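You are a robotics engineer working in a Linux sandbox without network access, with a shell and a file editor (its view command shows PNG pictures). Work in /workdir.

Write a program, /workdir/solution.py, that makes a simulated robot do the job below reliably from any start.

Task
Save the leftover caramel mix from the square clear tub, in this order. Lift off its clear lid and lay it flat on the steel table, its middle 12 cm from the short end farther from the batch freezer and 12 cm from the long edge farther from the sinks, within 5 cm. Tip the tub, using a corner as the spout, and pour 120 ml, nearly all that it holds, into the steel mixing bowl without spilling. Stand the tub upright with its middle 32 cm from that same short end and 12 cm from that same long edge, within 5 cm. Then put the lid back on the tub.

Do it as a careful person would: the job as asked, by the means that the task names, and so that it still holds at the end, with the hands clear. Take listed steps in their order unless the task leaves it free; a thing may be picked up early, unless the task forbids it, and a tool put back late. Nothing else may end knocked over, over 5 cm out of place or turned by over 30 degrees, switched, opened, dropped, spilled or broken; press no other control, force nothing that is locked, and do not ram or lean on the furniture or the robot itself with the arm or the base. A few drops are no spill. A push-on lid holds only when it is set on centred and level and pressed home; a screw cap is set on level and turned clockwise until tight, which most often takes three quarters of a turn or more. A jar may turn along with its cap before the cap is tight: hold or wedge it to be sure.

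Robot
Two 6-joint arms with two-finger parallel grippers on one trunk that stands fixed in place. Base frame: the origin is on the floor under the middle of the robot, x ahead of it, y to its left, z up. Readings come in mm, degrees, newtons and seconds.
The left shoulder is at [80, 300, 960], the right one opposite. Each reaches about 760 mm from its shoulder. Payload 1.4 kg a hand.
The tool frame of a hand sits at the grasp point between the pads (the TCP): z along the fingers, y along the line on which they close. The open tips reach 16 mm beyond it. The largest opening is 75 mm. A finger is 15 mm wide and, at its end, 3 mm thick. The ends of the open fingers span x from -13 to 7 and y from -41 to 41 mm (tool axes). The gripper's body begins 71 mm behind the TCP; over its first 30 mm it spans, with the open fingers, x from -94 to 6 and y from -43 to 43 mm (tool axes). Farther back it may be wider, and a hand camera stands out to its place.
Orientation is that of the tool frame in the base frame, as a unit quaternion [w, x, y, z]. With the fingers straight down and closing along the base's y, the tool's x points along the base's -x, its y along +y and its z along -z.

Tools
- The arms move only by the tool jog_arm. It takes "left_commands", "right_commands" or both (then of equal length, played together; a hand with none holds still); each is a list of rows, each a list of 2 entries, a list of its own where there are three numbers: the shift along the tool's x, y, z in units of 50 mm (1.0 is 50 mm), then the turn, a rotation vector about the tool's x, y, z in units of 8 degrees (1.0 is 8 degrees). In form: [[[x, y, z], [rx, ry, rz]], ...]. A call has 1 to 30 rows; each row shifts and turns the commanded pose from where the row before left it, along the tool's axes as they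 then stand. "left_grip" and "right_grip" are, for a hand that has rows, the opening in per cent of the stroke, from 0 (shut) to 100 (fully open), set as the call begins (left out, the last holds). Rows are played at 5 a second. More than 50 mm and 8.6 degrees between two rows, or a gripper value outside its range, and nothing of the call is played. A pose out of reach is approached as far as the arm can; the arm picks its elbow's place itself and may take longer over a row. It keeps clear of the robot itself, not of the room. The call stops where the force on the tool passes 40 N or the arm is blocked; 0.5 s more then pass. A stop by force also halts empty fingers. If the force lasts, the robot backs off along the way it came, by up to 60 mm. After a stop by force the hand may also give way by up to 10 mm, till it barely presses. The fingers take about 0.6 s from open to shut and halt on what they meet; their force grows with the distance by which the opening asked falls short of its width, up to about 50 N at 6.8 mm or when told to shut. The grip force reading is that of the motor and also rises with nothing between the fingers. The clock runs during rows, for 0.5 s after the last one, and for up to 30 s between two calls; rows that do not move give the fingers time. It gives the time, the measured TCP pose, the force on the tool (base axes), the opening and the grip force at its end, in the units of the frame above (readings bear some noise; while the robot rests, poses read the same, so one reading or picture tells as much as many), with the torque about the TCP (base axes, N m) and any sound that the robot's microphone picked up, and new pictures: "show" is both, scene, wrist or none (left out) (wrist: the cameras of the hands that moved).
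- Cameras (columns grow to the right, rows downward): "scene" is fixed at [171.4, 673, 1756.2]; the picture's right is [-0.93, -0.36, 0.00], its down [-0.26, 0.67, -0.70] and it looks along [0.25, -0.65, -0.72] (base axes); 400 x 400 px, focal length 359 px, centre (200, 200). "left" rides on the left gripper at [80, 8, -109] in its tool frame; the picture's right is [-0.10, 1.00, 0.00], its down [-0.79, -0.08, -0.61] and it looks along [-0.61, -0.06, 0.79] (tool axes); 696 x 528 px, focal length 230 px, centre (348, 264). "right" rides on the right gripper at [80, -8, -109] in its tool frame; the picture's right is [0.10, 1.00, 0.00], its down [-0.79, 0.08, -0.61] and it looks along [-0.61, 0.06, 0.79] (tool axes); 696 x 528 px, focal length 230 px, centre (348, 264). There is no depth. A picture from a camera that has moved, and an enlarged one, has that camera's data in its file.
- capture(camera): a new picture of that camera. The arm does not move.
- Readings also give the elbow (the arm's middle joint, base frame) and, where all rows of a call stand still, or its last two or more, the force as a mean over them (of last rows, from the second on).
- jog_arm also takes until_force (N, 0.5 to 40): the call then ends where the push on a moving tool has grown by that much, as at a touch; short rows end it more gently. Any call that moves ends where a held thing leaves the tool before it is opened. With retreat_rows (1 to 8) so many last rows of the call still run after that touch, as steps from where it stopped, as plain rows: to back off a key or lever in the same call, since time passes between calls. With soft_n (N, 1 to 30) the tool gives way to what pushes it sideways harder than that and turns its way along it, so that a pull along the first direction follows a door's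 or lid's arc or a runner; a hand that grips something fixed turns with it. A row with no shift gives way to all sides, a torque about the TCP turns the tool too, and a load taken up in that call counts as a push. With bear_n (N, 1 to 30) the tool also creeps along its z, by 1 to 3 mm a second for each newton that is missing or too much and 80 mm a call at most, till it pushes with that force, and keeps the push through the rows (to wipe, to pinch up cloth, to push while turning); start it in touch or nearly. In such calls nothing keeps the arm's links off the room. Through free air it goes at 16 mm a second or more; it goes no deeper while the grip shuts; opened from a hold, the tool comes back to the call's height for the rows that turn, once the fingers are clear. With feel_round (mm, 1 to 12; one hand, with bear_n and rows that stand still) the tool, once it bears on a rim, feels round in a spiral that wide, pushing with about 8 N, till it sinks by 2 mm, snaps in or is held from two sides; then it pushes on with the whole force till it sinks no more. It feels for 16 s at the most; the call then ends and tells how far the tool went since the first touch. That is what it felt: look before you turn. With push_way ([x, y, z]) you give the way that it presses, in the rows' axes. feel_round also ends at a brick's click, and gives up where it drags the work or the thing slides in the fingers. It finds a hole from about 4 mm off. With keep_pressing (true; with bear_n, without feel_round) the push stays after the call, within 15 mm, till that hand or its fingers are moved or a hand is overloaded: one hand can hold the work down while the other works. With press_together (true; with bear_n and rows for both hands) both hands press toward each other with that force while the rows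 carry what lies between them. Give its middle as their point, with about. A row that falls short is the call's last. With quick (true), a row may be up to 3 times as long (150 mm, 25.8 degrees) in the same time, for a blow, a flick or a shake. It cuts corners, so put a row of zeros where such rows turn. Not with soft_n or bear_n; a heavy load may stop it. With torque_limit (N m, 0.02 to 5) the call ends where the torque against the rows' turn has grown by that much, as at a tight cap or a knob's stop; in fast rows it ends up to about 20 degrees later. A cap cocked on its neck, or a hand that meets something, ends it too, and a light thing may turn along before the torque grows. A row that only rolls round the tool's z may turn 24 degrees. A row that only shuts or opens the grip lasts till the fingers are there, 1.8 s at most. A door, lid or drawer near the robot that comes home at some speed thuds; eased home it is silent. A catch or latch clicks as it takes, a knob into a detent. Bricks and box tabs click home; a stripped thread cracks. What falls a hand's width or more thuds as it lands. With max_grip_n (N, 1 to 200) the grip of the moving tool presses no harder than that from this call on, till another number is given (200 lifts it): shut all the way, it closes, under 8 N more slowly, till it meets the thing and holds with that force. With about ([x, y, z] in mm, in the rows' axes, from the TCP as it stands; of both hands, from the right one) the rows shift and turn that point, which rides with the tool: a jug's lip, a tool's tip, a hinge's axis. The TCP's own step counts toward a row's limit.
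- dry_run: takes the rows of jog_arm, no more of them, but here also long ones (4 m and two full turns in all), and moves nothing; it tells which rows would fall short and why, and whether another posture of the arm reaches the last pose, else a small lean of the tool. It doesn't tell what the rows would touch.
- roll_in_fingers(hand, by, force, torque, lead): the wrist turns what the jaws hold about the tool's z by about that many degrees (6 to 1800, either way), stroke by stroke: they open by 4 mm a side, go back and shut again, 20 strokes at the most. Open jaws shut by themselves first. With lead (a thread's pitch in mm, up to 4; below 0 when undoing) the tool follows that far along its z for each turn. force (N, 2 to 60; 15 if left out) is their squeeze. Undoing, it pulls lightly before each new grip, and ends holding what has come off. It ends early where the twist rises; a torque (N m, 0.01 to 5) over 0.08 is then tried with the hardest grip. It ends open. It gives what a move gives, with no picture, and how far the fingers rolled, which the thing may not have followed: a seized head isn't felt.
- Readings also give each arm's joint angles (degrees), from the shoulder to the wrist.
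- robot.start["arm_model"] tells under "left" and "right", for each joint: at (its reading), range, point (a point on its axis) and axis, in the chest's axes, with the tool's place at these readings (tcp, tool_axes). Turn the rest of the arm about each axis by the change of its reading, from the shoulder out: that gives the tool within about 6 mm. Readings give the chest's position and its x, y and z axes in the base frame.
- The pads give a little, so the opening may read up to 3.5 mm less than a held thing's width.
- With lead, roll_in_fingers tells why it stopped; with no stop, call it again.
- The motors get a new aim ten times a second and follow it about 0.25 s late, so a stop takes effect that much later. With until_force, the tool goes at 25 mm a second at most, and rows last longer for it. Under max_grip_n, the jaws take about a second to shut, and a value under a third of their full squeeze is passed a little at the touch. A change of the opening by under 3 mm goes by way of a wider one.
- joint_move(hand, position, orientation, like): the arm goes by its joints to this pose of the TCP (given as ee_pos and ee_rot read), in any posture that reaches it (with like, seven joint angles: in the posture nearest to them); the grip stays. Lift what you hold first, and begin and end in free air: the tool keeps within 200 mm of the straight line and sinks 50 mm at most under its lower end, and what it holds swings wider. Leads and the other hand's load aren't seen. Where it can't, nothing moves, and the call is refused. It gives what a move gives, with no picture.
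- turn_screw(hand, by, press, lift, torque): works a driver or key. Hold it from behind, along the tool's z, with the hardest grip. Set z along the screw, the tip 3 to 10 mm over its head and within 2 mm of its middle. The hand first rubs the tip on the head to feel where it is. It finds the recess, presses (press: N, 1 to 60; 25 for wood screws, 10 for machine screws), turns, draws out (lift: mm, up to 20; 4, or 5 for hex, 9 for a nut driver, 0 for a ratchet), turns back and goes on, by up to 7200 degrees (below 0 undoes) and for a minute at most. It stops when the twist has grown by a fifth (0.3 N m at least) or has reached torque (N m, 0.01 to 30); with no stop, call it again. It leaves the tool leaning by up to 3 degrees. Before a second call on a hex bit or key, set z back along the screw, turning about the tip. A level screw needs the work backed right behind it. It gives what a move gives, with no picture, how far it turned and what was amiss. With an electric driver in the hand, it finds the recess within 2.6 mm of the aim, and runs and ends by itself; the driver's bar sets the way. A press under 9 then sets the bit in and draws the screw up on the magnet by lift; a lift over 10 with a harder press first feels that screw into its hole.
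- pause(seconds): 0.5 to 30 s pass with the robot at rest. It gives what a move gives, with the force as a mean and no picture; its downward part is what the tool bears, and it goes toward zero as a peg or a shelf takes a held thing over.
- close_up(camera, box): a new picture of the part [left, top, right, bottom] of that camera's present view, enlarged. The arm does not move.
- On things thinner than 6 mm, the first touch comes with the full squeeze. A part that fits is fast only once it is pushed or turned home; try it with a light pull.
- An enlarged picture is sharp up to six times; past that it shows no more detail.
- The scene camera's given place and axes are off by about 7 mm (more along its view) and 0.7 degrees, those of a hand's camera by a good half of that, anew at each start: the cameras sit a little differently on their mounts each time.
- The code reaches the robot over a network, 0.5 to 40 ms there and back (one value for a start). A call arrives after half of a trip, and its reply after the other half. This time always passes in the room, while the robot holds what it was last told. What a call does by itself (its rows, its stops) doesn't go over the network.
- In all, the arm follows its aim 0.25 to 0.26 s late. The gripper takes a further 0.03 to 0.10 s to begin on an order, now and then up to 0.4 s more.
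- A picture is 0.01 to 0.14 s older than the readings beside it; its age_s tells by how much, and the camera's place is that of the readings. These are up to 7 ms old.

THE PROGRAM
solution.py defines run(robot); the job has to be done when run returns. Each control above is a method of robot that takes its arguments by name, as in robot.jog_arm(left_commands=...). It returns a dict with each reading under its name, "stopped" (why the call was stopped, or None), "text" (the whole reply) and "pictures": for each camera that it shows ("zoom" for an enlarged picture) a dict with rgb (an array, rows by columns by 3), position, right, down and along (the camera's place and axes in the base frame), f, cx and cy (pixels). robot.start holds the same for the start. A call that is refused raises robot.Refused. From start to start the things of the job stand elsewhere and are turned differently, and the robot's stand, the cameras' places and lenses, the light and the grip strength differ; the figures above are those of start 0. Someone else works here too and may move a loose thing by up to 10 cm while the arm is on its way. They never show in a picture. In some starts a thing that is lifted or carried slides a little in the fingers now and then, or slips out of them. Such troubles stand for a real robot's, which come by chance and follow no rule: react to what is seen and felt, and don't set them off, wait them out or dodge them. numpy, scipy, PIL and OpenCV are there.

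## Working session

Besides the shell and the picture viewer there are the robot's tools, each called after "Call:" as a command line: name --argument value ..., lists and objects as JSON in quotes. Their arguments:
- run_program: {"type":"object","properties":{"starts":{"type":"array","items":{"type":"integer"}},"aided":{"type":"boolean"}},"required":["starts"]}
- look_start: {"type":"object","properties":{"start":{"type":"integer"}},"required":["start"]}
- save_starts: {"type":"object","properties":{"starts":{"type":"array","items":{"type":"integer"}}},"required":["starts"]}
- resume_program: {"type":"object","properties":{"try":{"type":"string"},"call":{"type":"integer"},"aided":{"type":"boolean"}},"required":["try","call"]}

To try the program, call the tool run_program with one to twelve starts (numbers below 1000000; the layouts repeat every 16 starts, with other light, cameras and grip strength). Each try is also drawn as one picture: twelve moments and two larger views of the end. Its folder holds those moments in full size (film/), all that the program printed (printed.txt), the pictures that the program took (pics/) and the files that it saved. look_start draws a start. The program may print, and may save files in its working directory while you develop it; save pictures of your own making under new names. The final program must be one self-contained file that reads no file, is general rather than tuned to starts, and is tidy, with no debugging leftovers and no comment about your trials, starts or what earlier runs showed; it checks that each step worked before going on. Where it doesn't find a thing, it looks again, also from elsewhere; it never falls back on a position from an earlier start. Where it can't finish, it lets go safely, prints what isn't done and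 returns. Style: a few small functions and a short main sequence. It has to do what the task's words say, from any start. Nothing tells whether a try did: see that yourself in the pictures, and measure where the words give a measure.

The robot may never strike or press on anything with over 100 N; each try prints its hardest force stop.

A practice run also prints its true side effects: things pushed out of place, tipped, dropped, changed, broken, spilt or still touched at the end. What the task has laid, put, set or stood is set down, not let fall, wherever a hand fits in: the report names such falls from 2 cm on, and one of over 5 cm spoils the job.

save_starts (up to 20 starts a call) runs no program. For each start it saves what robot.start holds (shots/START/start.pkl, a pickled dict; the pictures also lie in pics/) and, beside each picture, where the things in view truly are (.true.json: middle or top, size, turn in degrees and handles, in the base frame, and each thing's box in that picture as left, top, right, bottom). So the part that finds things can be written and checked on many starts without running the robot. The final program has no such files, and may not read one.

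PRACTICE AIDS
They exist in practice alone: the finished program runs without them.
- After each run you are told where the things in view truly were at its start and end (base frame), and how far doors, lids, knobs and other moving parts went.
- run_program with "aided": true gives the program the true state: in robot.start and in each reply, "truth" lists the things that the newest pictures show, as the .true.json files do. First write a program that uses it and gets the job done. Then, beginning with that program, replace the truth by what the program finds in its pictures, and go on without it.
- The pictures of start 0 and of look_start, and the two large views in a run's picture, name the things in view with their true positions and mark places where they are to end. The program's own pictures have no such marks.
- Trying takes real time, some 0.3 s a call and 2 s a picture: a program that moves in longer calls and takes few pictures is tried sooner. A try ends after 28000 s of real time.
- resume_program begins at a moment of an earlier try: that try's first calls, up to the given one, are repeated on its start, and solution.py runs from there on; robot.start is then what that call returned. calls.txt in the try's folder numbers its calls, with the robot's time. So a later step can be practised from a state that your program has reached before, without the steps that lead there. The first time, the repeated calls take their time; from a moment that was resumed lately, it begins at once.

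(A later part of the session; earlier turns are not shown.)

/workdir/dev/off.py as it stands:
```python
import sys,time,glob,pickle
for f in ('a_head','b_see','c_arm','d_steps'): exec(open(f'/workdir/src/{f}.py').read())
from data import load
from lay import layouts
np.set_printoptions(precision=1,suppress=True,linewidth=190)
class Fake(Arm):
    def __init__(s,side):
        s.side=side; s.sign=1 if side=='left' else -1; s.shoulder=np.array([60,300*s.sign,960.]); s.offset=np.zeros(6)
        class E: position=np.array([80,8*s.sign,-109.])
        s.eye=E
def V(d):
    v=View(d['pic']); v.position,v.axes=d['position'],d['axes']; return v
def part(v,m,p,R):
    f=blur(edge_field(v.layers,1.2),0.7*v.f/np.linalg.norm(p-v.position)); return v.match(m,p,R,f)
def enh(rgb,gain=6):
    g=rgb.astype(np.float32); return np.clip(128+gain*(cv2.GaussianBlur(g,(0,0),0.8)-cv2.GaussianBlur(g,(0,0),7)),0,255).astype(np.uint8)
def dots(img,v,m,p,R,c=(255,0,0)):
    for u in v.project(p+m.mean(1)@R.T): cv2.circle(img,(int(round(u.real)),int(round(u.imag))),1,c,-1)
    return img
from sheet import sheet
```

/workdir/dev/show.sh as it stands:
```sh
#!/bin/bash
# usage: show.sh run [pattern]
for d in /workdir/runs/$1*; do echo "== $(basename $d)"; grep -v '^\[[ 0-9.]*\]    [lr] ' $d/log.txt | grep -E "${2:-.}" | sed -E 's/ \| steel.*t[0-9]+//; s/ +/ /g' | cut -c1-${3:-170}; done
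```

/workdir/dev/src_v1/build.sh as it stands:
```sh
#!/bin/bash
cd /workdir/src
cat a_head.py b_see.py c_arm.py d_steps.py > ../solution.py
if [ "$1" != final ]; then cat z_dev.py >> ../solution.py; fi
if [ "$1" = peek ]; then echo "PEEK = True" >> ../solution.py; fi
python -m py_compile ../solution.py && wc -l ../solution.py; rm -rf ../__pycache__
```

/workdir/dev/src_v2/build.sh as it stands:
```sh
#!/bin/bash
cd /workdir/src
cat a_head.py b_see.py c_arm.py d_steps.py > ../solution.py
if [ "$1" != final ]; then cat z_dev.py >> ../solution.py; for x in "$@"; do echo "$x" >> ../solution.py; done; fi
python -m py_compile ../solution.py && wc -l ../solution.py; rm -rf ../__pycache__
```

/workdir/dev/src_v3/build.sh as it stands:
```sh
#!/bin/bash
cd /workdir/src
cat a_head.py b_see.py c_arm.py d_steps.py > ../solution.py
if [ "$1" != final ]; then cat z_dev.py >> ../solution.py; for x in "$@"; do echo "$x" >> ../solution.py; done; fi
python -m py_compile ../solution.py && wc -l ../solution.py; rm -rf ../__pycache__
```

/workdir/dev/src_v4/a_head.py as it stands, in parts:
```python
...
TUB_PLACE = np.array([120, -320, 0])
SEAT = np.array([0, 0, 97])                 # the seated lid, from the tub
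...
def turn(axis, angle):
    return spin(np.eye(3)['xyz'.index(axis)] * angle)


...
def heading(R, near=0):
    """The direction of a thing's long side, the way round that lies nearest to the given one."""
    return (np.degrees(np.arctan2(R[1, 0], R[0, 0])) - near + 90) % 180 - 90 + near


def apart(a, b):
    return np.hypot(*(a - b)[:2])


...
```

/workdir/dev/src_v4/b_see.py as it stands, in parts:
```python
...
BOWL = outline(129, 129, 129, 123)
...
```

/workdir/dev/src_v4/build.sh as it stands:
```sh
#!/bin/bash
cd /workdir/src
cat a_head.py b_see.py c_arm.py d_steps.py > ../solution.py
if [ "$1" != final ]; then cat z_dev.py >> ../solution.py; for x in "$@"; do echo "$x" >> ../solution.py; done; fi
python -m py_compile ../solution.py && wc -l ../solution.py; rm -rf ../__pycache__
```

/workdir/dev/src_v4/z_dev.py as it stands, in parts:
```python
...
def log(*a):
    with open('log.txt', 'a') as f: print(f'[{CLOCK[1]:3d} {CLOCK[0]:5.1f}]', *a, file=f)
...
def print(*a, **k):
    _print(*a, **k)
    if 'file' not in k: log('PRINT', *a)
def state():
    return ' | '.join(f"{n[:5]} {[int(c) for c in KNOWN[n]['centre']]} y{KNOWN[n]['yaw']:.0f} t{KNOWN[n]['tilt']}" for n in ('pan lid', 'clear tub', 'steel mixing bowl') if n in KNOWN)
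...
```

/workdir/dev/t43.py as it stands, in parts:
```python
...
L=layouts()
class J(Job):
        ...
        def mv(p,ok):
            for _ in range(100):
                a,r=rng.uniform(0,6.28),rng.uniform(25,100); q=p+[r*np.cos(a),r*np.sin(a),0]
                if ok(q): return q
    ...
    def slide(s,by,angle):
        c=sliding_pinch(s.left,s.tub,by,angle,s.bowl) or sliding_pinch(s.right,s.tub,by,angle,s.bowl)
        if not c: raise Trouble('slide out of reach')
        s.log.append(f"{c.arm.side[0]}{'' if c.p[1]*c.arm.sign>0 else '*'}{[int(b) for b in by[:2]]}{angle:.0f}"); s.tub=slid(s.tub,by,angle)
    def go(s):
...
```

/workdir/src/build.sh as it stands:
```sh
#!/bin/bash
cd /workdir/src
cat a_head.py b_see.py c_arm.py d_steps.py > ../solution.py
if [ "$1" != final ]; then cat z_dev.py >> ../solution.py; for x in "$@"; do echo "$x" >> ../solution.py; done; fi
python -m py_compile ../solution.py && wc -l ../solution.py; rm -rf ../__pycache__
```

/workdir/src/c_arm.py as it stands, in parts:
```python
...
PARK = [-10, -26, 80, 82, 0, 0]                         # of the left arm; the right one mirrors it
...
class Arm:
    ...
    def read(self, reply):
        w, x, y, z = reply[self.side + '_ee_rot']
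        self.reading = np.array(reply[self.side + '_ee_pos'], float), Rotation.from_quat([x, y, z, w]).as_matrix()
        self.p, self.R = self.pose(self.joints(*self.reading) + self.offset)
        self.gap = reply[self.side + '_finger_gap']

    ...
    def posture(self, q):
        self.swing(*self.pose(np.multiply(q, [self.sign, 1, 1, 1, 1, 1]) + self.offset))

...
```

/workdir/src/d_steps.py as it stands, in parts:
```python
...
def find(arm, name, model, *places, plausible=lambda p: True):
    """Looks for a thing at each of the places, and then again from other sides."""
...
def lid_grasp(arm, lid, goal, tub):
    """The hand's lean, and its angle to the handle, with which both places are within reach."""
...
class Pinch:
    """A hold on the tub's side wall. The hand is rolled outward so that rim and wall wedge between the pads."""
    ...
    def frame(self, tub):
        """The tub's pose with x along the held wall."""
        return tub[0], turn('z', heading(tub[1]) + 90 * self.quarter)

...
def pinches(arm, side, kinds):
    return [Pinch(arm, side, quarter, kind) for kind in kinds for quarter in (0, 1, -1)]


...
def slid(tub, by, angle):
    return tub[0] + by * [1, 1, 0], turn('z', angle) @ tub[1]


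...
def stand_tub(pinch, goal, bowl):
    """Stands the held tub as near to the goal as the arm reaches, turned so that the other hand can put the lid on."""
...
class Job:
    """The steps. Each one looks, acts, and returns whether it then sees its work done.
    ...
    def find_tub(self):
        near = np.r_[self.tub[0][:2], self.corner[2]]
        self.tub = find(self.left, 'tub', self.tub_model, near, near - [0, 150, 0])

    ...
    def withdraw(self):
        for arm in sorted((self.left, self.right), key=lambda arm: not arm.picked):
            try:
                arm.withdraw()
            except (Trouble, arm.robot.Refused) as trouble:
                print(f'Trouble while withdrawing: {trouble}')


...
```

```bash
cd /workdir/dev && cat > t44.py <<'E'
exec(open('/workdir/dev/t43.py').read().split("def one(a)")[0])
class RA(Fake):
    def move(s,*a,**k): pass
    def lower(s,p,R): s.last=(p,R)
    def let_go(s): pass
def rest(s,c):
    goal=s.corner+TUB_PLACE
    a=RA('right'); a.offset=s.right.offset; c.arm=a
    place=stand_tub(c,goal,s.bowl); T=a.last[1]@c.R.T
    s.tub=place+np.r_[s.rng.normal(0,7,2),0],T@turn('z',90*c.quarter+s.rng.normal(0,3)); s.log.append(f'stand{(place-goal)[:2].astype(int).tolist()}h{heading(s.tub[1],-20):.0f}')
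    for _ in range(4):
        if apart(s.tub[0],goal)<30 and -55<heading(s.tub[1],-20)<15: break
        angle=heading(s.tub[1],-20); s.slide(goal-s.tub[0],np.clip(angle,-40,0)-angle)
    if s.mode=='lid': s.lid=(s.mv(s.lid[0],lambda q:q[0]>s.corner[0]+60 and q[1]<s.corner[1]-60 and apart(q,s.tub[0])>168),turn('z',s.rng.normal(0,12)))
    if s.mode=='drop': s.lid=(s.tub[0]+turn('z',s.rng.uniform(30,150))@[s.rng.uniform(165,230),0,0],turn('z',s.rng.normal(0,25)))
    s.log.append(str(lid_grasp(s.left,s.lid,(s.tub[0]+SEAT,s.tub[1]),s.tub[0])))
def one(a):
    k,mode=a; rng=np.random.default_rng(k); j=J(L[k%16],rng,mode); t=time.time()
    try: rest(j,j.go()); r='ok'
    except Trouble as e: r=str(e)
    return k,mode,r,j.log,j.tub[0][:2],round(heading(j.tub[1])),'lid',j.lid[0][:2],round(heading(j.lid[1])),'bowl',j.bowl[:2],round(time.time()-t,1)
n=int(sys.argv[1])
with Pool(2) as P:
    for mode in sys.argv[2:]:
        R=P.map(one,[(k,mode) for k in range(n)],4)
        bad=[r for r in R if r[2]!='ok']; print(mode,'fail',len(bad),'of',n,'max t',max(r[-1] for r in R))
        for r in bad[:12]: print('   ',r[0]%16,*r[2:])
        if mode=='none':
            for s in (1,4,8,12): print(s,[' '.join(r[3]) for r in R if r[0]%16==s][:6])
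E
OMP_NUM_THREADS=1 timeout 570 python t44.py 256 none lid bowl drop
```

```text
none fail 0 of 256 max t 0.6
1 ['stand[-30, -20]h-15 l[26, 25]0 (51, 0)', 'stand[-30, -20]h-21 l[45, 13]0 (51, 0)', 'stand[-30, -20]h-19 l[34, 12]0 (51, 0)', 'stand[-30, -20]h-12 l[30, 2]0 (51, 0)', 'stand[-30, -20]h-9 l[28, 15]0 (51, 0)', 'stand[-30, -20]h-20 (47, 0)']
4 ['skew-5 stand[0, 0]h-24 (45, 0)', 'stand[0, 0]h-23 (45, 0)', 'skew-10 stand[0, 0]h-15 (45, 0)', 'stand[0, 0]h-25 (45, 0)', 'skew-5 stand[0, 0]h-18 (45, 0)', 'stand[0, 0]h-23 (45, 0)']
8 ['skew40 stand[0, 0]h-77 l[-6, -10]37 (45, 0)', 'skew35 stand[0, 0]h-70 l[-4, 4]30 (45, 0)', 'skew40 l*[0, 0]15 stand[0, 0]h-23 (45, 0)', 'skew35 l[0, 0]-15 stand[0, 0]h-79 l[0, 7]39 (45, 0)', 'skew40 l*[0, 0]15 stand[0, 0]h-20 (45, 0)', 'skew35 l[-20, -20]0 stand[0, 0]h-14 (45, 0)']
12 ['skew15 l*[0, 0]30 stand[0, 0]h-23 (45, 0)', 'skew15 l[0, 60]0 stand[0, 0]h-40 (45, 0)', 'skew15 l*[0, 0]30 stand[0, 0]h-18 (45, 0)', 'skew20 l[0, 40]0 stand[0, 0]h-40 (45, 0)', 'skew15 l[20, 20]0 stand[0, 0]h-41 (45, 0)', 'skew15 l[20, 40]0 stand[0, 0]h-49 (45, 0)']
lid fail 1 of 256 max t 0.9
    1 the lid is out of reach ['stand[-30, -20]h-20', 'l[33, 23]0'] [650. 150.] -20 lid [738.  383.4] 1 bowl [ 629.7 -252.4] 0.3
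bowl fail 0 of 256 max t 1.1
drop fail 11 of 256 max t 0.7
    4 the lid is out of reach ['stand[0, 0]h-23'] [600.9  95.5] -23 lid [776.2 224.3] 15 bowl [ 592.5 -355.4] 0.1
    8 the lid is out of reach ['skew35', 'stand[0, 0]h-70', 'l[-4, 4]30'] [600. 100.] -40 lid [753.  206.9] 1 bowl [ 587.1 -321.3] 0.1
    1 the lid is out of reach ['stand[-30, -20]h-19', 'l[34, 12]0'] [650. 150.] -19 lid [832.8 263.6] -29 bowl [ 640.9 -267.5] 0.2
    4 the lid is out of reach ['skew-5', 'stand[0, 0]h-18'] [609.9 104.9] -18 lid [776. 202.] 34 bowl [ 591.9 -351.2] 0.1
    1 the lid is out of reach ['stand[-30, -20]h-20', 'l[33, 23]0'] [650. 150.] -20 lid [831.4 285.7] 2 bowl [ 629.7 -252.4] 0.2
    1 the lid is out of reach ['stand[-30, -20]h-14', 'l[33, 15]0'] [650. 150.] -14 lid [744.7 339.8] -48 bowl [ 645.5 -274.1] 0.2
    1 the lid is out of reach ['stand[-30, -20]h-15', 'l[36, 23]0'] [650. 150.] -15 lid [821.7 249.3] 1 bowl [ 640.8 -255.5] 0.2
    1 the lid is out of reach ['stand[-30, -20]h-13', 'l[27, 18]0'] [650. 150.] -13 lid [748.5 316.9] 28 bowl [ 643.4 -253.4] 0.2
    8 the lid is out of reach ['skew40', 'stand[0, 0]h-72', 'l[-4, 0]32'] [600. 100.] -40 lid [729.3 206.4] 31 bowl [ 600.1 -327.7] 0.1
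    8 the lid is out of reach ['skew35', 'l[0, 20]-15', 'stand[0, 0]h-74', 'l[-3, 3]34'] [600. 100.] -40 lid [726.1 220.2] 14 bowl [ 590.5 -311.9] 0.2
    0 the lid is out of reach ['l[0, 40]-15', 'stand[0, 0]h-21'] [506.7 100.8] -21 lid [632.2 217.3] 41 bowl [ 537.4 -227.5] 0.3
```

```bash
cd /workdir && cat >> src/z_dev.py <<'E'
_sliding = sliding_pinch
def sliding_pinch(arm, tub, by, angle, bowl):
    c = _sliding(arm, tub, by, angle, bowl)
    if traceback.extract_stack()[-2].name == 'slide': log('SLIDE', arm.side, by, angle, c and (c.p, c.quarter))
    return c
E
src/build.sh "PEEK = True"
```

```text
1044 ../solution.py
```

Call:
run_program --starts '[216,12,8,28]' --aided true

```text
start 216: the program ran to its end; ended at 192 s after 150 calls; force stops 0; side effects: none; picture: runs/028_start216/film.png
truly, at the start (base frame, mm): pan lid middle [614.0, 4.0, 996.0], turned 91.0 degrees; prep table front edge top [604.0, -135.0, 890.0], turned -90.0 degrees; clear tub middle [614.0, 4.0, 940.0], turned 91.0 degrees; steel mixing bowl middle [595.0, -320.0, 952.0], turned -87.0 degrees; ice cream scoop middle [775.0, 260.0, 903.0], turned -86.0 degrees
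truly, at the end (base frame, mm): pan lid middle [598.0, 97.0, 996.0], turned 159.0 degrees; prep table front edge top [604.0, -135.0, 890.0], turned -90.0 degrees; clear tub middle [598.0, 98.0, 940.0], turned 159.0 degrees; steel mixing bowl middle [595.0, -320.0, 952.0], turned -87.0 degrees
truly, parts that move: kitchen scale tare button slides from 0 (shut) to 2 (open) mm: -0 at the start, -0 to -0 on the way, -0 at the end
Done.

start 12: the program ran to its end; ended at 245 s after 182 calls; force stops 0; side effects: none; picture: runs/028_start12/film.png
truly, at the start (base frame, mm): pan lid middle [566.0, -16.0, 996.0], turned -82.0 degrees; prep table front edge top [504.0, -135.0, 890.0], turned -90.0 degrees; clear tub middle [566.0, -16.0, 940.0], turned -82.0 degrees; steel mixing bowl middle [490.0, -297.0, 952.0], turned -175.0 degrees; ice cream scoop middle [675.0, 260.0, 903.0], turned -86.0 degrees
truly, at the end (base frame, mm): pan lid middle [499.0, 108.0, 996.0], turned -45.0 degrees; prep table front edge top [504.0, -135.0, 890.0], turned -90.0 degrees; clear tub middle [499.0, 108.0, 940.0], turned -45.0 degrees; steel mixing bowl middle [490.0, -297.0, 952.0], turned -175.0 degrees
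truly, parts that move: kitchen scale tare button slides from 0 (shut) to 2 (open) mm: -0 at the start, -0 to -0 on the way, -0 at the end
Done.

start 8: the program ran to its end; ended at 212 s after 153 calls; force stops 0; side effects: none; picture: runs/028_start8/film.png
truly, at the start (base frame, mm): pan lid middle [614.0, 4.0, 996.0], turned 91.0 degrees; prep table front edge top [604.0, -135.0, 890.0], turned -90.0 degrees; clear tub middle [614.0, 4.0, 940.0], turned 91.0 degrees; steel mixing bowl middle [595.0, -320.0, 952.0], turned -87.0 degrees; ice cream scoop middle [775.0, 260.0, 903.0], turned -86.0 degrees
truly, at the end (base frame, mm): pan lid middle [604.0, 113.0, 996.0], turned 158.0 degrees; prep table front edge top [604.0, -135.0, 890.0], turned -90.0 degrees; clear tub middle [604.0, 112.0, 940.0], turned 158.0 degrees; steel mixing bowl middle [595.0, -320.0, 952.0], turned -87.0 degrees
truly, parts that move: kitchen scale tare button slides from 0 (shut) to 2 (open) mm: -0 at the start, -0 to -0 on the way, -0 at the end
Done.

start 28: the program ran to its end; ended at 245 s after 190 calls; force stops 0; side effects: none; picture: runs/028_start28/film.png
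truly, at the start (base frame, mm): pan lid middle [566.0, -16.0, 996.0], turned -82.0 degrees; prep table front edge top [504.0, -135.0, 890.0], turned -90.0 degrees; clear tub middle [566.0, -16.0, 940.0], turned -82.0 degrees; steel mixing bowl middle [490.0, -297.0, 952.0], turned -175.0 degrees; ice cream scoop middle [675.0, 260.0, 903.0], turned -86.0 degrees
truly, at the end (base frame, mm): pan lid middle [498.0, 100.0, 996.0], turned -40.0 degrees; prep table front edge top [504.0, -135.0, 890.0], turned -90.0 degrees; clear tub middle [498.0, 101.0, 940.0], turned -40.0 degrees; steel mixing bowl middle [490.0, -297.0, 952.0], turned -175.0 degrees
truly, parts that move: kitchen scale tare button slides from 0 (shut) to 2 (open) mm: -0 at the start, -0 to -0 on the way, -0 at the end
Trouble: the left hand missed its hold
Done.
```

```bash
cd /workdir && dev/show.sh 028 'SLIDE|TRUE (grasp|let_go)|POOL|SEATED|PRINT|REPLY' 190
```

```text
== 028_start12
[ 32 40.4] TRUE grasp pan l [570, -18, 996] y-72 t0 | clear [570, -17, 940] y-71 t0 tcp [ 555.1 -4.8 1015.5]
[ 48 56.6] TRUE let_go pan l [509, 304, 899] y-1 t0 | clear [569, -17, 940] y-71 t0 tcp [482.8 305.4 913.5]
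[ 62 78.2] SLIDE left [20 40 0] 0 (array([ 8. , 67.8, 72.6]), 1)
[ 70 88.7] TRUE grasp pan l [508, 304, 899] y-1 t0 | clear [569, -16, 940] y-71 t0 tcp [532.4 46.8 972.5]
[ 73 92.2] TRUE let_go pan l [508, 304, 899] y-1 t0 | clear [585, 9, 940] y-73 t0 tcp [551.4 82.8 968.3]
[ 93 118.3] TRUE grasp pan l [508, 304, 899] y-1 t0 | clear [585, 9, 940] y-72 t0 tcp [612.1 -49.1 968.2]
[111 149.3] POOL 15.8 pan l [508, 304, 899] y-1 t0 | clear [467, -173, 1140] y-131 t44 {'foot_top_z': [1021.0, 1258.0]}
[120 168.4] POOL 11.2 pan l [508, 304, 899] y-1 t0 | clear [466, -174, 1140] y-131 t44 {'foot_top_z': [1021.0, 1259.0]}
[131 182.4] TRUE let_go pan l [508, 304, 899] y-1 t0 | clear [500, 105, 940] y-46 t0 tcp [550.9 68.1 987.7]
[156 213.1] TRUE grasp pan l [511, 310, 899] y-1 t0 | clear [500, 105, 940] y-46 t0 tcp [493. 308.7 913.8]
[175 235.3] TRUE let_go pan l [499, 108, 996] y-45 t0 | clear [499, 108, 940] y-45 t0 tcp [ 486.9 110.1 1014.9]
[180 240.3] SEATED 1.1 pan l [499, 108, 996] y-45 t0 | clear [499, 108, 940] y-45 t0
[182 245.2] PRINT Done.
== 028_start216
[ 34 41.1] TRUE grasp pan l [622, -6, 996] y130 t0 | clear [623, -6, 940] y132 t0 tcp [ 623.1 9.4 1011. ]
[ 49 56.4] TRUE let_go pan l [618, 297, 899] y180 t0 | clear [621, -4, 940] y131 t0 tcp [609.3 297.3 912.1]
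[ 70 85.3] TRUE grasp pan l [618, 297, 899] y180 t0 | clear [623, -3, 941] y131 t1 tcp [574.8 -53.4 973.6]
[ 88 116.5] POOL 12.6 pan l [618, 297, 899] y180 t0 | clear [545, -221, 1132] y168 t47 {'foot_top_z': [1011.0, 1253.0]}
[ 98 128.8] TRUE let_go pan l [618, 297, 899] y180 t0 | clear [600, 95, 940] y158 t0 tcp [ 587.6 33.3 1004.4]
[123 158.7] TRUE grasp pan l [618, 300, 899] y-180 t0 | clear [600, 95, 940] y158 t0 tcp [629.6 298.3 909.7]
[143 182.0] TRUE let_go pan l [598, 97, 996] y159 t0 | clear [598, 98, 940] y159 t0 tcp [ 614.2 97.8 1008.3]
[148 187.0] SEATED 2.5 pan l [598, 97, 996] y159 t0 | clear [598, 98, 940] y159 t0
[150 192.1] PRINT Done.
== 028_start28
[ 31 38.4] TRUE grasp pan l [564, -17, 996] y-74 t0 | clear [564, -17, 940] y-72 t0 tcp [ 552.8 -17.5 1015.4]
[ 43 51.9] TRUE let_go pan l [492, 294, 899] y-1 t0 | clear [564, -16, 940] y-72 t0 tcp [480.4 293.9 920.3]
[ 57 72.9] SLIDE left [20 40 0] -15 (array([ 8. , 67.8, 72.6]), 1)
[ 65 82.9] TRUE grasp pan l [492, 294, 899] y-1 t0 | clear [566, -19, 940] y-72 t0 tcp [541.7 45.8 971.1]
[ 68 86.5] TRUE let_go pan l [492, 294, 899] y-1 t0 | clear [579, 8, 940] y-89 t0 tcp [579.4 80.4 969.5]
[ 88 111.6] TRUE grasp pan l [492, 294, 899] y-1 t0 | clear [579, 6, 940] y-89 t0 tcp [575.5 -62.5 971.1]
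[106 142.0] POOL 12.3 pan l [492, 294, 899] y-1 t0 | clear [465, -182, 1135] y-131 t45 {'foot_top_z': [1015.0, 1255.0]}
[119 157.5] TRUE let_go pan l [492, 294, 899] y-1 t0 | clear [496, 103, 940] y-40 t0 tcp [545.5 61.7 986.9]
[141 185.4] TRUE grasp pan l [564, 315, 899] y-3 t0 | clear [496, 103, 940] y-40 t0 tcp [484.6 291.7 914.5]
[141 185.4] PRINT Trouble: the left hand missed its hold
[143 187.1] TRUE let_go pan l [563, 310, 899] y0 t0 | clear [496, 103, 940] y-40 t0 tcp [485.2 292.3 914.7]
[166 215.2] TRUE grasp pan l [564, 310, 899] y0 t0 | clear [496, 103, 940] y-40 t0 tcp [556.6 307.1 914.8]
[183 235.1] TRUE let_go pan l [498, 100, 996] y-40 t0 | clear [498, 101, 940] y-40 t0 tcp [ 491.2 101.1 1015.5]
[188 240.1] SEATED 2.1 pan l [498, 100, 996] y-40 t0 | clear [498, 101, 940] y-40 t0
[190 244.9] PRINT Done.
== 028_start8
[ 34 42.6] TRUE grasp pan l [621, -5, 996] y131 t0 | clear [621, -5, 940] y132 t0 tcp [ 630.6 2.2 1011.3]
[ 46 55.9] TRUE let_go pan l [600, 295, 899] y-180 t0 | clear [619, -4, 940] y131 t0 tcp [608.1 296.1 919. ]
[ 67 85.9] TRUE grasp pan l [600, 295, 899] y-180 t0 | clear [623, 0, 940] y132 t0 tcp [583. -61. 977.8]
[ 85 117.2] POOL 26.0 pan l [600, 295, 899] y-180 t0 | clear [548, -213, 1139] y167 t43 {'foot_top_z': [1022.0, 1257.0]}
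[ 94 136.7] POOL 14.3 pan l [600, 295, 899] y-180 t0 | clear [548, -213, 1140] y167 t42 {'foot_top_z': [1023.0, 1258.0]}
[105 150.5] TRUE let_go pan l [600, 295, 899] y-180 t0 | clear [605, 110, 940] y158 t0 tcp [ 591.2 43.9 1001. ]
[128 179.3] TRUE grasp pan l [600, 295, 899] y-180 t0 | clear [605, 110, 940] y158 t0 tcp [618.5 295.3 910.9]
[146 201.3] TRUE let_go pan l [604, 113, 996] y158 t0 | clear [604, 112, 940] y158 t0 tcp [ 626.1 107.3 1009.4]
[151 206.3] SEATED 1.8 pan l [604, 113, 996] y158 t0 | clear [604, 112, 940] y158 t0
[153 211.8] PRINT Done.
```

View /workdir/runs/028_start216/film.png

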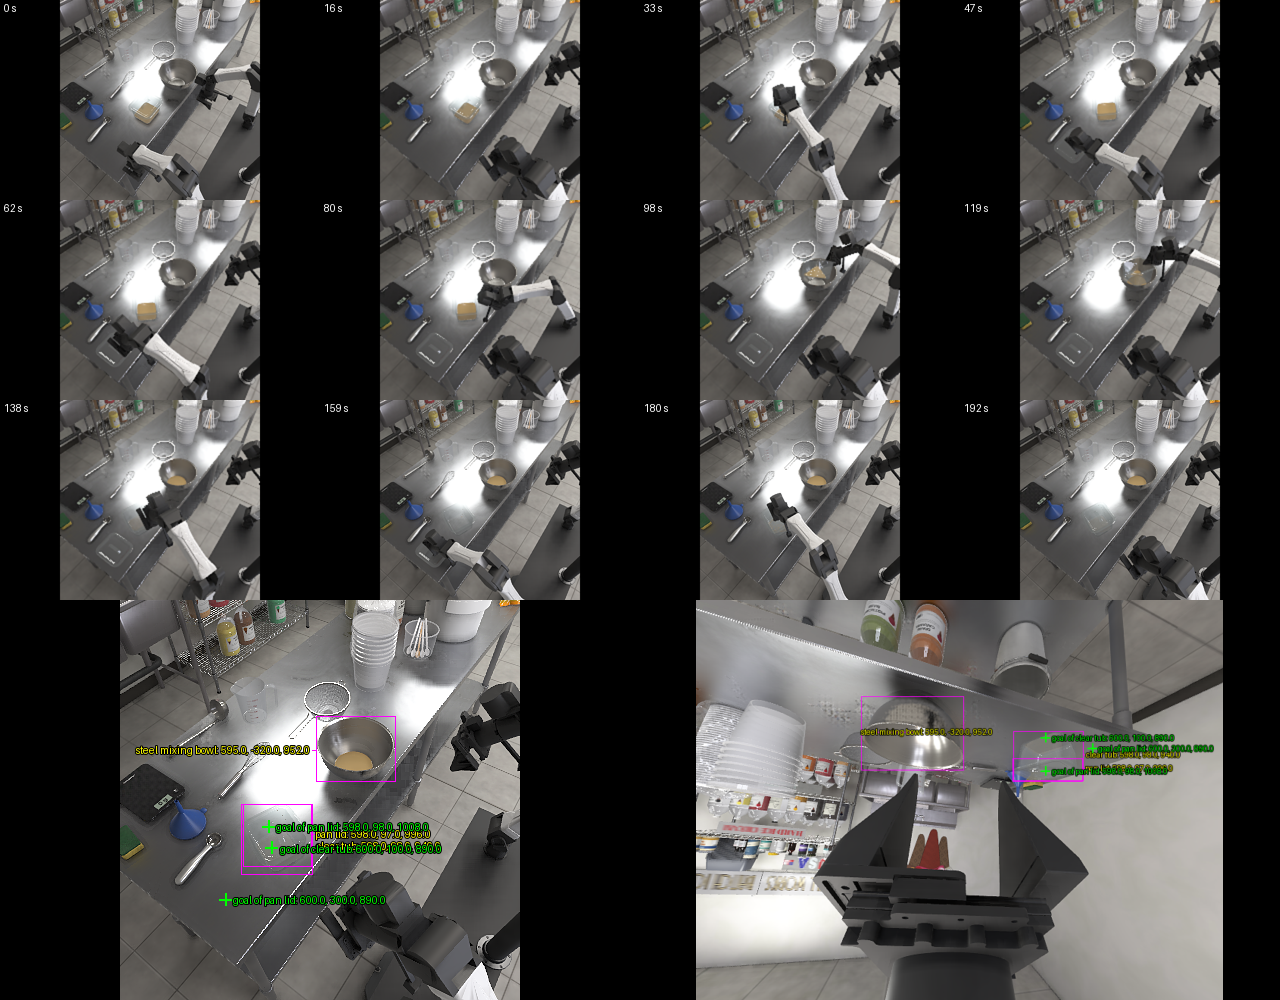

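```bash
cd /workdir && cat >> src/z_dev.py <<'E'
SLIDES = None
_empty = Job.empty_tub
def empty_tub(job):
    """pour"""
    if not SLIDES: return _empty(job)
    global sliding_pinch
    for side, sign, angle in SLIDES:
        job.find_tub(); job.left.posture(PARK)
        job.bowl = find(job.right, 'bowl', BOWL, job.bowl)[0]
        tub = find(job.right, 'tub', job.tub_model, np.r_[job.tub[0][:2], job.bowl[2]])
        job.shift = tub[0] - job.tub[0]; job.right.posture(PARK)
        def sliding_pinch(arm, tub, by, angle, bowl):
            if arm.side != side: return None
            room, c = max(((min(c.room(c.frame(tub), bowl), c.room(slid(c.frame(tub), by, angle), bowl)), c) for c in pinches(arm, sign * arm.sign, Pinch.SLIDING)), key=lambda c: c[0])
            log('SLIDE', arm.side, sign, by, angle, c.p, c.quarter, round(room), state())
            return c if room > 3 else None
        try: job.slide(np.array([-10, 10, 0]), angle)
        except Trouble as t: log('PRINT', t); job.withdraw()
    job.withdraw(); raise SystemExit
Job.empty_tub = empty_tub
E
src/build.sh "PEEK = True" "SLIDES = [('left', -1, 15), ('left', -1, -15), ('right', -1, 15), ('right', -1, -15)]"
```

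```text
1065 ../solution.py
```

Call:
run_program --starts '[216,12,3]' --aided true

```text
start 216: the program ran to its end; ended at 210 s after 146 calls; force stops 0; side effects: none; picture: runs/029_start216/film.png
truly, at the start (base frame, mm): pan lid middle [614.0, 4.0, 996.0], turned 91.0 degrees; prep table front edge top [604.0, -135.0, 890.0], turned -90.0 degrees; clear tub middle [614.0, 4.0, 940.0], turned 91.0 degrees; steel mixing bowl middle [595.0, -320.0, 952.0], turned -87.0 degrees; ice cream scoop middle [775.0, 260.0, 903.0], turned -86.0 degrees
truly, at the end (base frame, mm): pan lid middle [607.0, 296.0, 899.0], turned 179.0 degrees; prep table front edge top [604.0, -135.0, 890.0], turned -90.0 degrees; clear tub middle [587.0, 26.0, 940.0], turned 123.0 degrees; steel mixing bowl middle [595.0, -320.0, 952.0], turned -87.0 degrees
Traceback (most recent call last):
  File "solution.py", line 992, in run
    try: _run(Spy(robot))
         ~~~~^^^^^^^^^^^^
  File "solution.py", line 919, in run
    while steps and job.attempt(steps[0]):
                    ~~~~~~~~~~~^^^^^^^^^^
  File "solution.py", line 901, in attempt
    if step():
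       ~~~~^^
  File "solution.py", line 1062, in empty_tub
    job.withdraw(); raise SystemExit
                    ^^^^^^^^^^^^^^^^
SystemExit

start 12: the program ran to its end; ended at 213 s after 149 calls; force stops 0; side effects: none; picture: runs/029_start12/film.png
truly, at the start (base frame, mm): pan lid middle [566.0, -16.0, 996.0], turned -82.0 degrees; prep table front edge top [504.0, -135.0, 890.0], turned -90.0 degrees; clear tub middle [566.0, -16.0, 940.0], turned -82.0 degrees; steel mixing bowl middle [490.0, -297.0, 952.0], turned -175.0 degrees; ice cream scoop middle [675.0, 260.0, 903.0], turned -86.0 degrees
truly, at the end (base frame, mm): pan lid middle [505.0, 304.0, 899.0], turned 0.0 degrees; prep table front edge top [504.0, -135.0, 890.0], turned -90.0 degrees; clear tub middle [531.0, -10.0, 940.0], turned -87.0 degrees; steel mixing bowl middle [490.0, -297.0, 952.0], turned -175.0 degrees
truly, parts that move: kitchen scale tare button slides from 0 (shut) to 2 (open) mm: -0 at the start, -0 to -0 on the way, -0 at the end
Traceback (most recent call last):
  File "solution.py", line 992, in run
    try: _run(Spy(robot))
         ~~~~^^^^^^^^^^^^
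  File "solution.py", line 919, in run
    while steps and job.attempt(steps[0]):
                    ~~~~~~~~~~~^^^^^^^^^^
  File "solution.py", line 901, in attempt
    if step():
       ~~~~^^
  File "solution.py", line 1062, in empty_tub
    job.withdraw(); raise SystemExit
                    ^^^^^^^^^^^^^^^^
SystemExit

start 3: the program ran to its end; ended at 207 s after 144 calls; force stops 0; side effects: none; picture: runs/029_start3/film.png
truly, at the start (base frame, mm): pan lid middle [560.0, 54.0, 996.0], turned 175.0 degrees; prep table front edge top [454.0, -135.0, 890.0], turned -90.0 degrees; clear tub middle [560.0, 54.0, 940.0], turned 175.0 degrees; steel mixing bowl middle [440.0, -279.0, 952.0], turned -89.0 degrees; ice cream scoop middle [625.0, 260.0, 903.0], turned -86.0 degrees
truly, at the end (base frame, mm): pan lid middle [454.0, 300.0, 899.0], turned 180.0 degrees; prep table front edge top [454.0, -135.0, 890.0], turned -90.0 degrees; clear tub middle [549.0, 84.0, 940.0], turned 172.0 degrees; steel mixing bowl middle [440.0, -279.0, 952.0], turned -89.0 degrees
truly, parts that move: kitchen scale tare button slides from 0 (shut) to 2 (open) mm: -0 at the start, -0 to -0 on the way, -0 at the end
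Traceback (most recent call last):
  File "solution.py", line 992, in run
    try: _run(Spy(robot))
         ~~~~^^^^^^^^^^^^
  File "solution.py", line 919, in run
    while steps and job.attempt(steps[0]):
                    ~~~~~~~~~~~^^^^^^^^^^
  File "solution.py", line 901, in attempt
    if step():
       ~~~~^^
  File "solution.py", line 1062, in empty_tub
    job.withdraw(); raise SystemExit
                    ^^^^^^^^^^^^^^^^
SystemExit
```

```bash
cd /workdir && dev/show.sh 029 'SLIDE|TRUE (grasp|let_go)|REPLY|PRINT [^T]' 190 | sed -E 's/pan l \[[^]]*\] y-?[0-9]+ t[0-9]+ \|//'
```

```text
== 029_start12
[ 33 41.0] TRUE grasp  clear [569, -18, 940] y-72 t0 tcp [ 554.3 -5.2 1014.3]
[ 49 57.6] TRUE let_go  clear [568, -17, 940] y-72 t0 tcp [480.8 304.6 913.2]
[ 61 79.1] SLIDE left -1 [-10 10 0] 15 [ 8. -60.8 72.6] 0 10  clear [568, -17, 940] y-72 t0
[ 69 89.4] TRUE grasp  clear [569, -17, 941] y-72 t1 tcp [497.5 -34.3 971.8]
[ 72 92.9] TRUE let_go  clear [567, -2, 940] y-58 t0 tcp [499.3 -36.3 972.5]
[ 83 111.0] SLIDE left -1 [-10 10 0] -15 [ 8. -60.8 72.6] 0 10  clear [567, -2, 940] y-58 t0
[ 91 121.5] TRUE grasp  clear [568, -1, 941] y-58 t1 tcp [501.8 -33.3 974.2]
[ 94 125.0] TRUE let_go  clear [559, -4, 940] y-73 t0 tcp [485.9 -10.6 969.9]
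[108 149.0] SLIDE right -1 [-10 10 0] 15 [10. 69.8 81.6] 1 10  clear [559, -4, 940] y-73 t0
[116 159.5] TRUE grasp  clear [558, -3, 940] y-73 t0 tcp [547.9 72.3 980.3]
[119 163.0] TRUE let_go  clear [551, -1, 940] y-60 t0 tcp [521.7 76.5 979.4]
[133 190.1] SLIDE right -1 [-10 10 0] -15 [-30. 68.6 76.6] 1 10  clear [551, -1, 940] y-60 t0
[141 200.3] TRUE grasp  clear [542, -11, 945] y-72 t4 tcp [487.2 49.1 977. ]
[144 203.6] TRUE let_go  clear [531, -10, 940] y-87 t0 tcp [489.9 69.1 977.9]
== 029_start216
[ 34 40.8] TRUE grasp  clear [623, -5, 940] y130 t0 tcp [ 627. 7.3 1015.6]
[ 46 53.7] TRUE let_go  clear [620, -3, 940] y129 t0 tcp [607.2 297.5 923. ]
[ 58 74.8] SLIDE left -1 [-10 10 0] 15 [ 8. -60.8 72.6] 0 10  clear [620, -3, 940] y129 t0
[ 66 85.2] TRUE grasp  clear [620, -4, 940] y129 t0 tcp [587.5 -47.6 968.5]
[ 69 88.3] TRUE let_go  clear [616, 15, 940] y144 t0 tcp [592.6 -45.2 964.8]
[ 80 107.4] SLIDE left -1 [-10 10 0] -15 [ 8. -60.8 72.6] 0 10  clear [616, 15, 940] y144 t0
[ 88 118.2] TRUE grasp  clear [616, 15, 941] y144 t1 tcp [592.5 -36.5 968.2]
[ 91 121.8] TRUE let_go  clear [602, 14, 940] y128 t0 tcp [569.2 -20. 967.1]
[105 145.1] SLIDE right -1 [-10 10 0] 15 [ 8. 67.8 72.6] 1 10  clear [602, 14, 940] y128 t0
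[113 154.7] TRUE grasp  clear [602, 14, 944] y128 t4 tcp [560.4 67. 964.8]
[116 158.6] TRUE let_go  clear [593, 26, 940] y143 t0 tcp [535.9 68. 965.1]
[130 185.8] SLIDE right -1 [-10 10 0] -15 [ 8. 67.8 72.6] 1 10  clear [593, 26, 940] y143 t0
[138 195.7] TRUE grasp  clear [595, 21, 940] y138 t0 tcp [547.4 70.9 969.6]
[141 199.7] TRUE let_go  clear [587, 26, 940] y123 t0 tcp [554.6 86.6 970.8]
== 029_start3
[ 31 37.8] TRUE grasp  clear [560, 54, 940] y175 t0 tcp [ 565.6 46.3 1012. ]
[ 44 51.5] TRUE let_go  clear [560, 54, 940] y175 t0 tcp [462.2 296.2 913. ]
[ 56 71.1] SLIDE left -1 [-10 10 0] 15 [ 8. -67.8 72.6] -1 10  clear [560, 54, 940] y175 t0
[ 64 82.3] TRUE grasp  clear [560, 54, 943] y176 t3 tcp [495.3 49.1 961.3]
[ 67 85.6] TRUE let_go  clear [568, 68, 940] y-171 t0 tcp [492.6 42.6 956.3]
[ 78 104.5] SLIDE left -1 [-10 10 0] -15 [ 8. -67.8 72.6] -1 10  clear [567, 68, 940] y-172 t0
[ 86 115.0] TRUE grasp  clear [571, 69, 942] y-170 t2 tcp [508.6 46.3 964.4]
[ 89 118.3] TRUE let_go  clear [556, 71, 940] y174 t0 tcp [494.3 73.5 960.4]
[103 142.6] SLIDE right -1 [-10 10 0] 15 [ 8. 67.8 72.6] 1 10  clear [556, 71, 940] y174 t0
[111 153.4] TRUE grasp  clear [558, 71, 941] y174 t1 tcp [492.4 80.5 965.8]
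[114 157.1] TRUE let_go  clear [545, 84, 940] y-172 t0 tcp [478.6 75.4 966.1]
[128 182.4] SLIDE right -1 [-10 10 0] -15 [ 8. 67.8 72.6] 1 10  clear [545, 84, 940] y-172 t0
[136 193.4] TRUE grasp  clear [547, 84, 941] y-172 t1 tcp [481.4 73.8 966. ]
[139 197.6] TRUE let_go  clear [549, 84, 940] y172 t0 tcp [481.5 96.2 967. ]
```

```bash
cd /workdir && src/build.sh final && awk 'length>120{print FILENAME": "FNR": "length}' solution.py; python -m pyflakes solution.py 2>&1 | head; cp solution.py dev/final_b.py
```

```text
922 ../solution.py
python3.13: No module named pyflakes
```

Call:
run_program --starts '[304,305,306,307,308,309,310,311,312,313,314,315]'

```text
start 304: the program ran to its end; ended at 217 s after 165 calls; force stops 0; side effects: none; picture: runs/030_start304/film.png
truly, at the start (base frame, mm): pan lid middle [514.0, 12.0, 996.0], turned -8.0 degrees; prep table front edge top [504.0, -135.0, 890.0], turned -90.0 degrees; clear tub middle [514.0, 12.0, 940.0], turned -9.0 degrees; steel mixing bowl middle [530.0, -240.0, 952.0], turned -90.0 degrees; ice cream scoop middle [675.0, 260.0, 903.0], turned -86.0 degrees
truly, at the end (base frame, mm): pan lid middle [501.0, 99.0, 996.0], turned -19.0 degrees; prep table front edge top [504.0, -135.0, 890.0], turned -90.0 degrees; clear tub middle [499.0, 100.0, 940.0], turned -19.0 degrees; steel mixing bowl middle [530.0, -240.0, 952.0], turned -90.0 degrees
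truly, parts that move: kitchen scale tare button slides from 0 (shut) to 2 (open) mm: -0 at the start, -0 to -0 on the way, -0 at the end
Done.

start 305: the program ran to its end; ended at 184 s after 131 calls; force stops 0; side effects: none; picture: runs/030_start305/film.png
truly, at the start (base frame, mm): pan lid middle [594.0, 71.0, 996.0], turned -178.0 degrees; prep table front edge top [654.0, -85.0, 890.0], turned -90.0 degrees; clear tub middle [594.0, 71.0, 940.0], turned -178.0 degrees; steel mixing bowl middle [639.0, -260.0, 952.0], turned -83.0 degrees; ice cream scoop middle [825.0, 310.0, 903.0], turned -86.0 degrees
truly, at the end (base frame, mm): pan lid middle [626.0, 121.0, 996.0], turned 167.0 degrees; prep table front edge top [654.0, -85.0, 890.0], turned -90.0 degrees; clear tub middle [626.0, 122.0, 940.0], turned 167.0 degrees; steel mixing bowl middle [639.0, -260.0, 952.0], turned -83.0 degrees
Done.

start 306: the program ran to its end; ended at 219 s after 164 calls; force stops 0; side effects: none; picture: runs/030_start306/film.png
truly, at the start (base frame, mm): pan lid middle [509.0, -10.0, 996.0], turned -178.0 degrees; prep table front edge top [504.0, -135.0, 890.0], turned -90.0 degrees; clear tub middle [509.0, -10.0, 940.0], turned -178.0 degrees; steel mixing bowl middle [530.0, -240.0, 952.0], turned -90.0 degrees; ice cream scoop middle [675.0, 260.0, 903.0], turned -86.0 degrees
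truly, at the end (base frame, mm): pan lid middle [497.0, 113.0, 996.0], turned 160.0 degrees; prep table front edge top [504.0, -135.0, 890.0], turned -90.0 degrees; clear tub middle [498.0, 114.0, 940.0], turned 160.0 degrees; steel mixing bowl middle [530.0, -240.0, 952.0], turned -90.0 degrees
truly, parts that move: kitchen scale tare button slides from 0 (shut) to 2 (open) mm: -0 at the start, -0 to -0 on the way, -0 at the end
Done.

start 307: the program ran to its end; ended at 187 s after 143 calls; force stops 0; side effects: none; picture: runs/030_start307/film.png
truly, at the start (base frame, mm): pan lid middle [560.0, 54.0, 996.0], turned 175.0 degrees; prep table front edge top [454.0, -135.0, 890.0], turned -90.0 degrees; clear tub middle [560.0, 54.0, 940.0], turned 175.0 degrees; steel mixing bowl middle [440.0, -279.0, 952.0], turned -89.0 degrees; ice cream scoop middle [625.0, 260.0, 903.0], turned -86.0 degrees
truly, at the end (base frame, mm): pan lid middle [466.0, 101.0, 996.0], turned 160.0 degrees; prep table front edge top [454.0, -135.0, 890.0], turned -90.0 degrees; clear tub middle [466.0, 102.0, 940.0], turned 160.0 degrees; steel mixing bowl middle [440.0, -279.0, 952.0], turned -89.0 degrees
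truly, parts that move: kitchen scale tare button slides from 0 (shut) to 2 (open) mm: -0 at the start, -0 to -0 on the way, -0 at the end
Done.

start 308: the program ran to its end; ended at 212 s after 148 calls; force stops 0; side effects: none; picture: runs/030_start308/film.png
truly, at the start (base frame, mm): pan lid middle [589.0, -56.0, 996.0], turned -10.0 degrees; prep table front edge top [604.0, -135.0, 890.0], turned -90.0 degrees; clear tub middle [589.0, -56.0, 940.0], turned -10.0 degrees; steel mixing bowl middle [586.0, -355.0, 952.0], turned 5.0 degrees; ice cream scoop middle [775.0, 260.0, 903.0], turned -86.0 degrees
truly, at the end (base frame, mm): pan lid middle [597.0, 117.0, 996.0], turned -24.0 degrees; prep table front edge top [604.0, -135.0, 890.0], turned -90.0 degrees; clear tub middle [598.0, 116.0, 940.0], turned -24.0 degrees; steel mixing bowl middle [586.0, -355.0, 952.0], turned 5.0 degrees
Done.

start 309: the program ran to its end; ended at 180 s after 138 calls; force stops 0; side effects: none; picture: runs/030_start309/film.png
truly, at the start (base frame, mm): pan lid middle [558.0, 53.0, 996.0], turned 4.0 degrees; prep table front edge top [454.0, -135.0, 890.0], turned -90.0 degrees; clear tub middle [558.0, 53.0, 940.0], turned 4.0 degrees; steel mixing bowl middle [439.0, -251.0, 952.0], turned -7.0 degrees; ice cream scoop middle [625.0, 260.0, 903.0], turned -86.0 degrees
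truly, at the end (base frame, mm): pan lid middle [459.0, 91.0, 996.0], turned -22.0 degrees; prep table front edge top [454.0, -135.0, 890.0], turned -90.0 degrees; clear tub middle [457.0, 91.0, 940.0], turned -22.0 degrees; steel mixing bowl middle [439.0, -251.0, 952.0], turned -7.0 degrees
truly, parts that move: kitchen scale tare button slides from 0 (shut) to 2 (open) mm: -0 at the start, -0 to -0 on the way, -0 at the end
Done.

start 310: the program ran to its end; ended at 359 s after 288 calls; force stops 0; side effects: none; picture: runs/030_start310/film.png
truly, at the start (base frame, mm): pan lid middle [430.0, -33.0, 996.0], turned 172.0 degrees; prep table front edge top [454.0, -185.0, 890.0], turned -90.0 degrees; clear tub middle [430.0, -33.0, 940.0], turned 172.0 degrees; steel mixing bowl middle [442.0, -298.0, 952.0], turned -91.0 degrees; ice cream scoop middle [625.0, 210.0, 903.0], turned -86.0 degrees
truly, at the end (base frame, mm): pan lid middle [456.0, 39.0, 996.0], turned 161.0 degrees; prep table front edge top [454.0, -185.0, 890.0], turned -90.0 degrees; clear tub middle [455.0, 39.0, 940.0], turned 161.0 degrees; steel mixing bowl middle [442.0, -298.0, 952.0], turned -92.0 degrees
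truly, parts that move: kitchen scale tare button slides from 0 (shut) to 2 (open) mm: -0 at the start, -0 to -0 on the way, -0 at the end
Trouble: the left hand missed its hold
Done.

start 311: the program ran to its end; ended at 181 s after 137 calls; force stops 0; side effects: none; picture: runs/030_start311/film.png
truly, at the start (base frame, mm): pan lid middle [452.0, 83.0, 996.0], turned 173.0 degrees; prep table front edge top [504.0, -85.0, 890.0], turned -90.0 degrees; clear tub middle [452.0, 83.0, 940.0], turned 173.0 degrees; steel mixing bowl middle [485.0, -267.0, 952.0], turned 95.0 degrees; ice cream scoop middle [675.0, 310.0, 903.0], turned -86.0 degrees
truly, at the end (base frame, mm): pan lid middle [506.0, 164.0, 996.0], turned 160.0 degrees; prep table front edge top [504.0, -85.0, 890.0], turned -90.0 degrees; clear tub middle [506.0, 166.0, 940.0], turned 160.0 degrees; steel mixing bowl middle [485.0, -267.0, 952.0], turned 95.0 degrees
truly, parts that move: kitchen scale tare button slides from 0 (shut) to 2 (open) mm: -0 at the start, -0 to -0 on the way, -0 at the end
Done.

start 312: the program ran to its end; ended at 192 s after 139 calls; force stops 0; side effects: none; picture: runs/030_start312/film.png
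truly, at the start (base frame, mm): pan lid middle [614.0, 4.0, 996.0], turned 91.0 degrees; prep table front edge top [604.0, -135.0, 890.0], turned -90.0 degrees; clear tub middle [614.0, 4.0, 940.0], turned 91.0 degrees; steel mixing bowl middle [595.0, -320.0, 952.0], turned -87.0 degrees; ice cream scoop middle [775.0, 260.0, 903.0], turned -86.0 degrees
truly, at the end (base frame, mm): pan lid middle [605.0, 108.0, 996.0], turned 160.0 degrees; prep table front edge top [604.0, -135.0, 890.0], turned -90.0 degrees; clear tub middle [604.0, 107.0, 940.0], turned 160.0 degrees; steel mixing bowl middle [595.0, -320.0, 952.0], turned -87.0 degrees
truly, parts that move: kitchen scale tare button slides from 0 (shut) to 2 (open) mm: -0 at the start, -0 to -0 on the way, -0 at the end
Done.

start 313: the program ran to its end; ended at 354 s after 257 calls; force stops 0; side effects: none; picture: runs/030_start313/film.png
truly, at the start (base frame, mm): pan lid middle [555.0, -7.0, 996.0], turned -174.0 degrees; prep table front edge top [504.0, -135.0, 890.0], turned -90.0 degrees; clear tub middle [555.0, -7.0, 940.0], turned -174.0 degrees; steel mixing bowl middle [495.0, -253.0, 952.0], turned 179.0 degrees; ice cream scoop middle [675.0, 260.0, 903.0], turned -86.0 degrees
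truly, at the end (base frame, mm): pan lid middle [525.0, 104.0, 996.0], turned 146.0 degrees; prep table front edge top [504.0, -135.0, 890.0], turned -90.0 degrees; clear tub middle [525.0, 106.0, 940.0], turned 146.0 degrees; steel mixing bowl middle [495.0, -253.0, 952.0], turned 179.0 degrees
truly, parts that move: kitchen scale tare button slides from 0 (shut) to 2 (open) mm: -0 at the start, -0 to -0 on the way, -0 at the end
Trouble: the tub could not be brought over the bowl
Trouble: the tub could not be brought over the bowl
Done.

start 314: the program ran to its end; ended at 214 s after 165 calls; force stops 0; side effects: none; picture: runs/030_start314/film.png
truly, at the start (base frame, mm): pan lid middle [470.0, 3.0, 996.0], turned 1.0 degrees; clear tub middle [470.0, 3.0, 940.0], turned 1.0 degrees; steel mixing bowl middle [490.0, -293.0, 952.0], turned 173.0 degrees; ice cream scoop middle [675.0, 260.0, 903.0], turned -86.0 degrees
truly, at the end (base frame, mm): pan lid middle [500.0, 101.0, 996.0], turned -20.0 degrees; prep table front edge top [504.0, -135.0, 890.0], turned -90.0 degrees; clear tub middle [500.0, 103.0, 940.0], turned -20.0 degrees; steel mixing bowl middle [490.0, -293.0, 952.0], turned 173.0 degrees
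truly, parts that move: kitchen scale tare button slides from 0 (shut) to 2 (open) mm: -0 at the start, -0 to -0 on the way, -0 at the end
Trouble: the left hand missed its hold
Done.

start 315: the program ran to its end; ended at 217 s after 170 calls; force stops 0; side effects: none; picture: runs/030_start315/film.png
truly, at the start (base frame, mm): pan lid middle [458.0, 20.0, 996.0], turned 4.0 degrees; prep table front edge top [504.0, -135.0, 890.0], turned -90.0 degrees; clear tub middle [458.0, 20.0, 940.0], turned 4.0 degrees; steel mixing bowl middle [530.0, -240.0, 952.0], turned -90.0 degrees; ice cream scoop middle [675.0, 260.0, 903.0], turned -86.0 degrees
truly, at the end (base frame, mm): pan lid middle [497.0, 120.0, 996.0], turned -18.0 degrees; prep table front edge top [504.0, -135.0, 890.0], turned -90.0 degrees; clear tub middle [497.0, 121.0, 940.0], turned -18.0 degrees; steel mixing bowl middle [530.0, -240.0, 952.0], turned -90.0 degrees
truly, parts that move: kitchen scale tare button slides from 0 (shut) to 2 (open) mm: -0 at the start, -0 to -0 on the way, -0 at the end
Trouble: the left arm stopped: stopped in row 9 (left hand): the held thing left the tool; the commanded pose is now the measured one
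Done.
```

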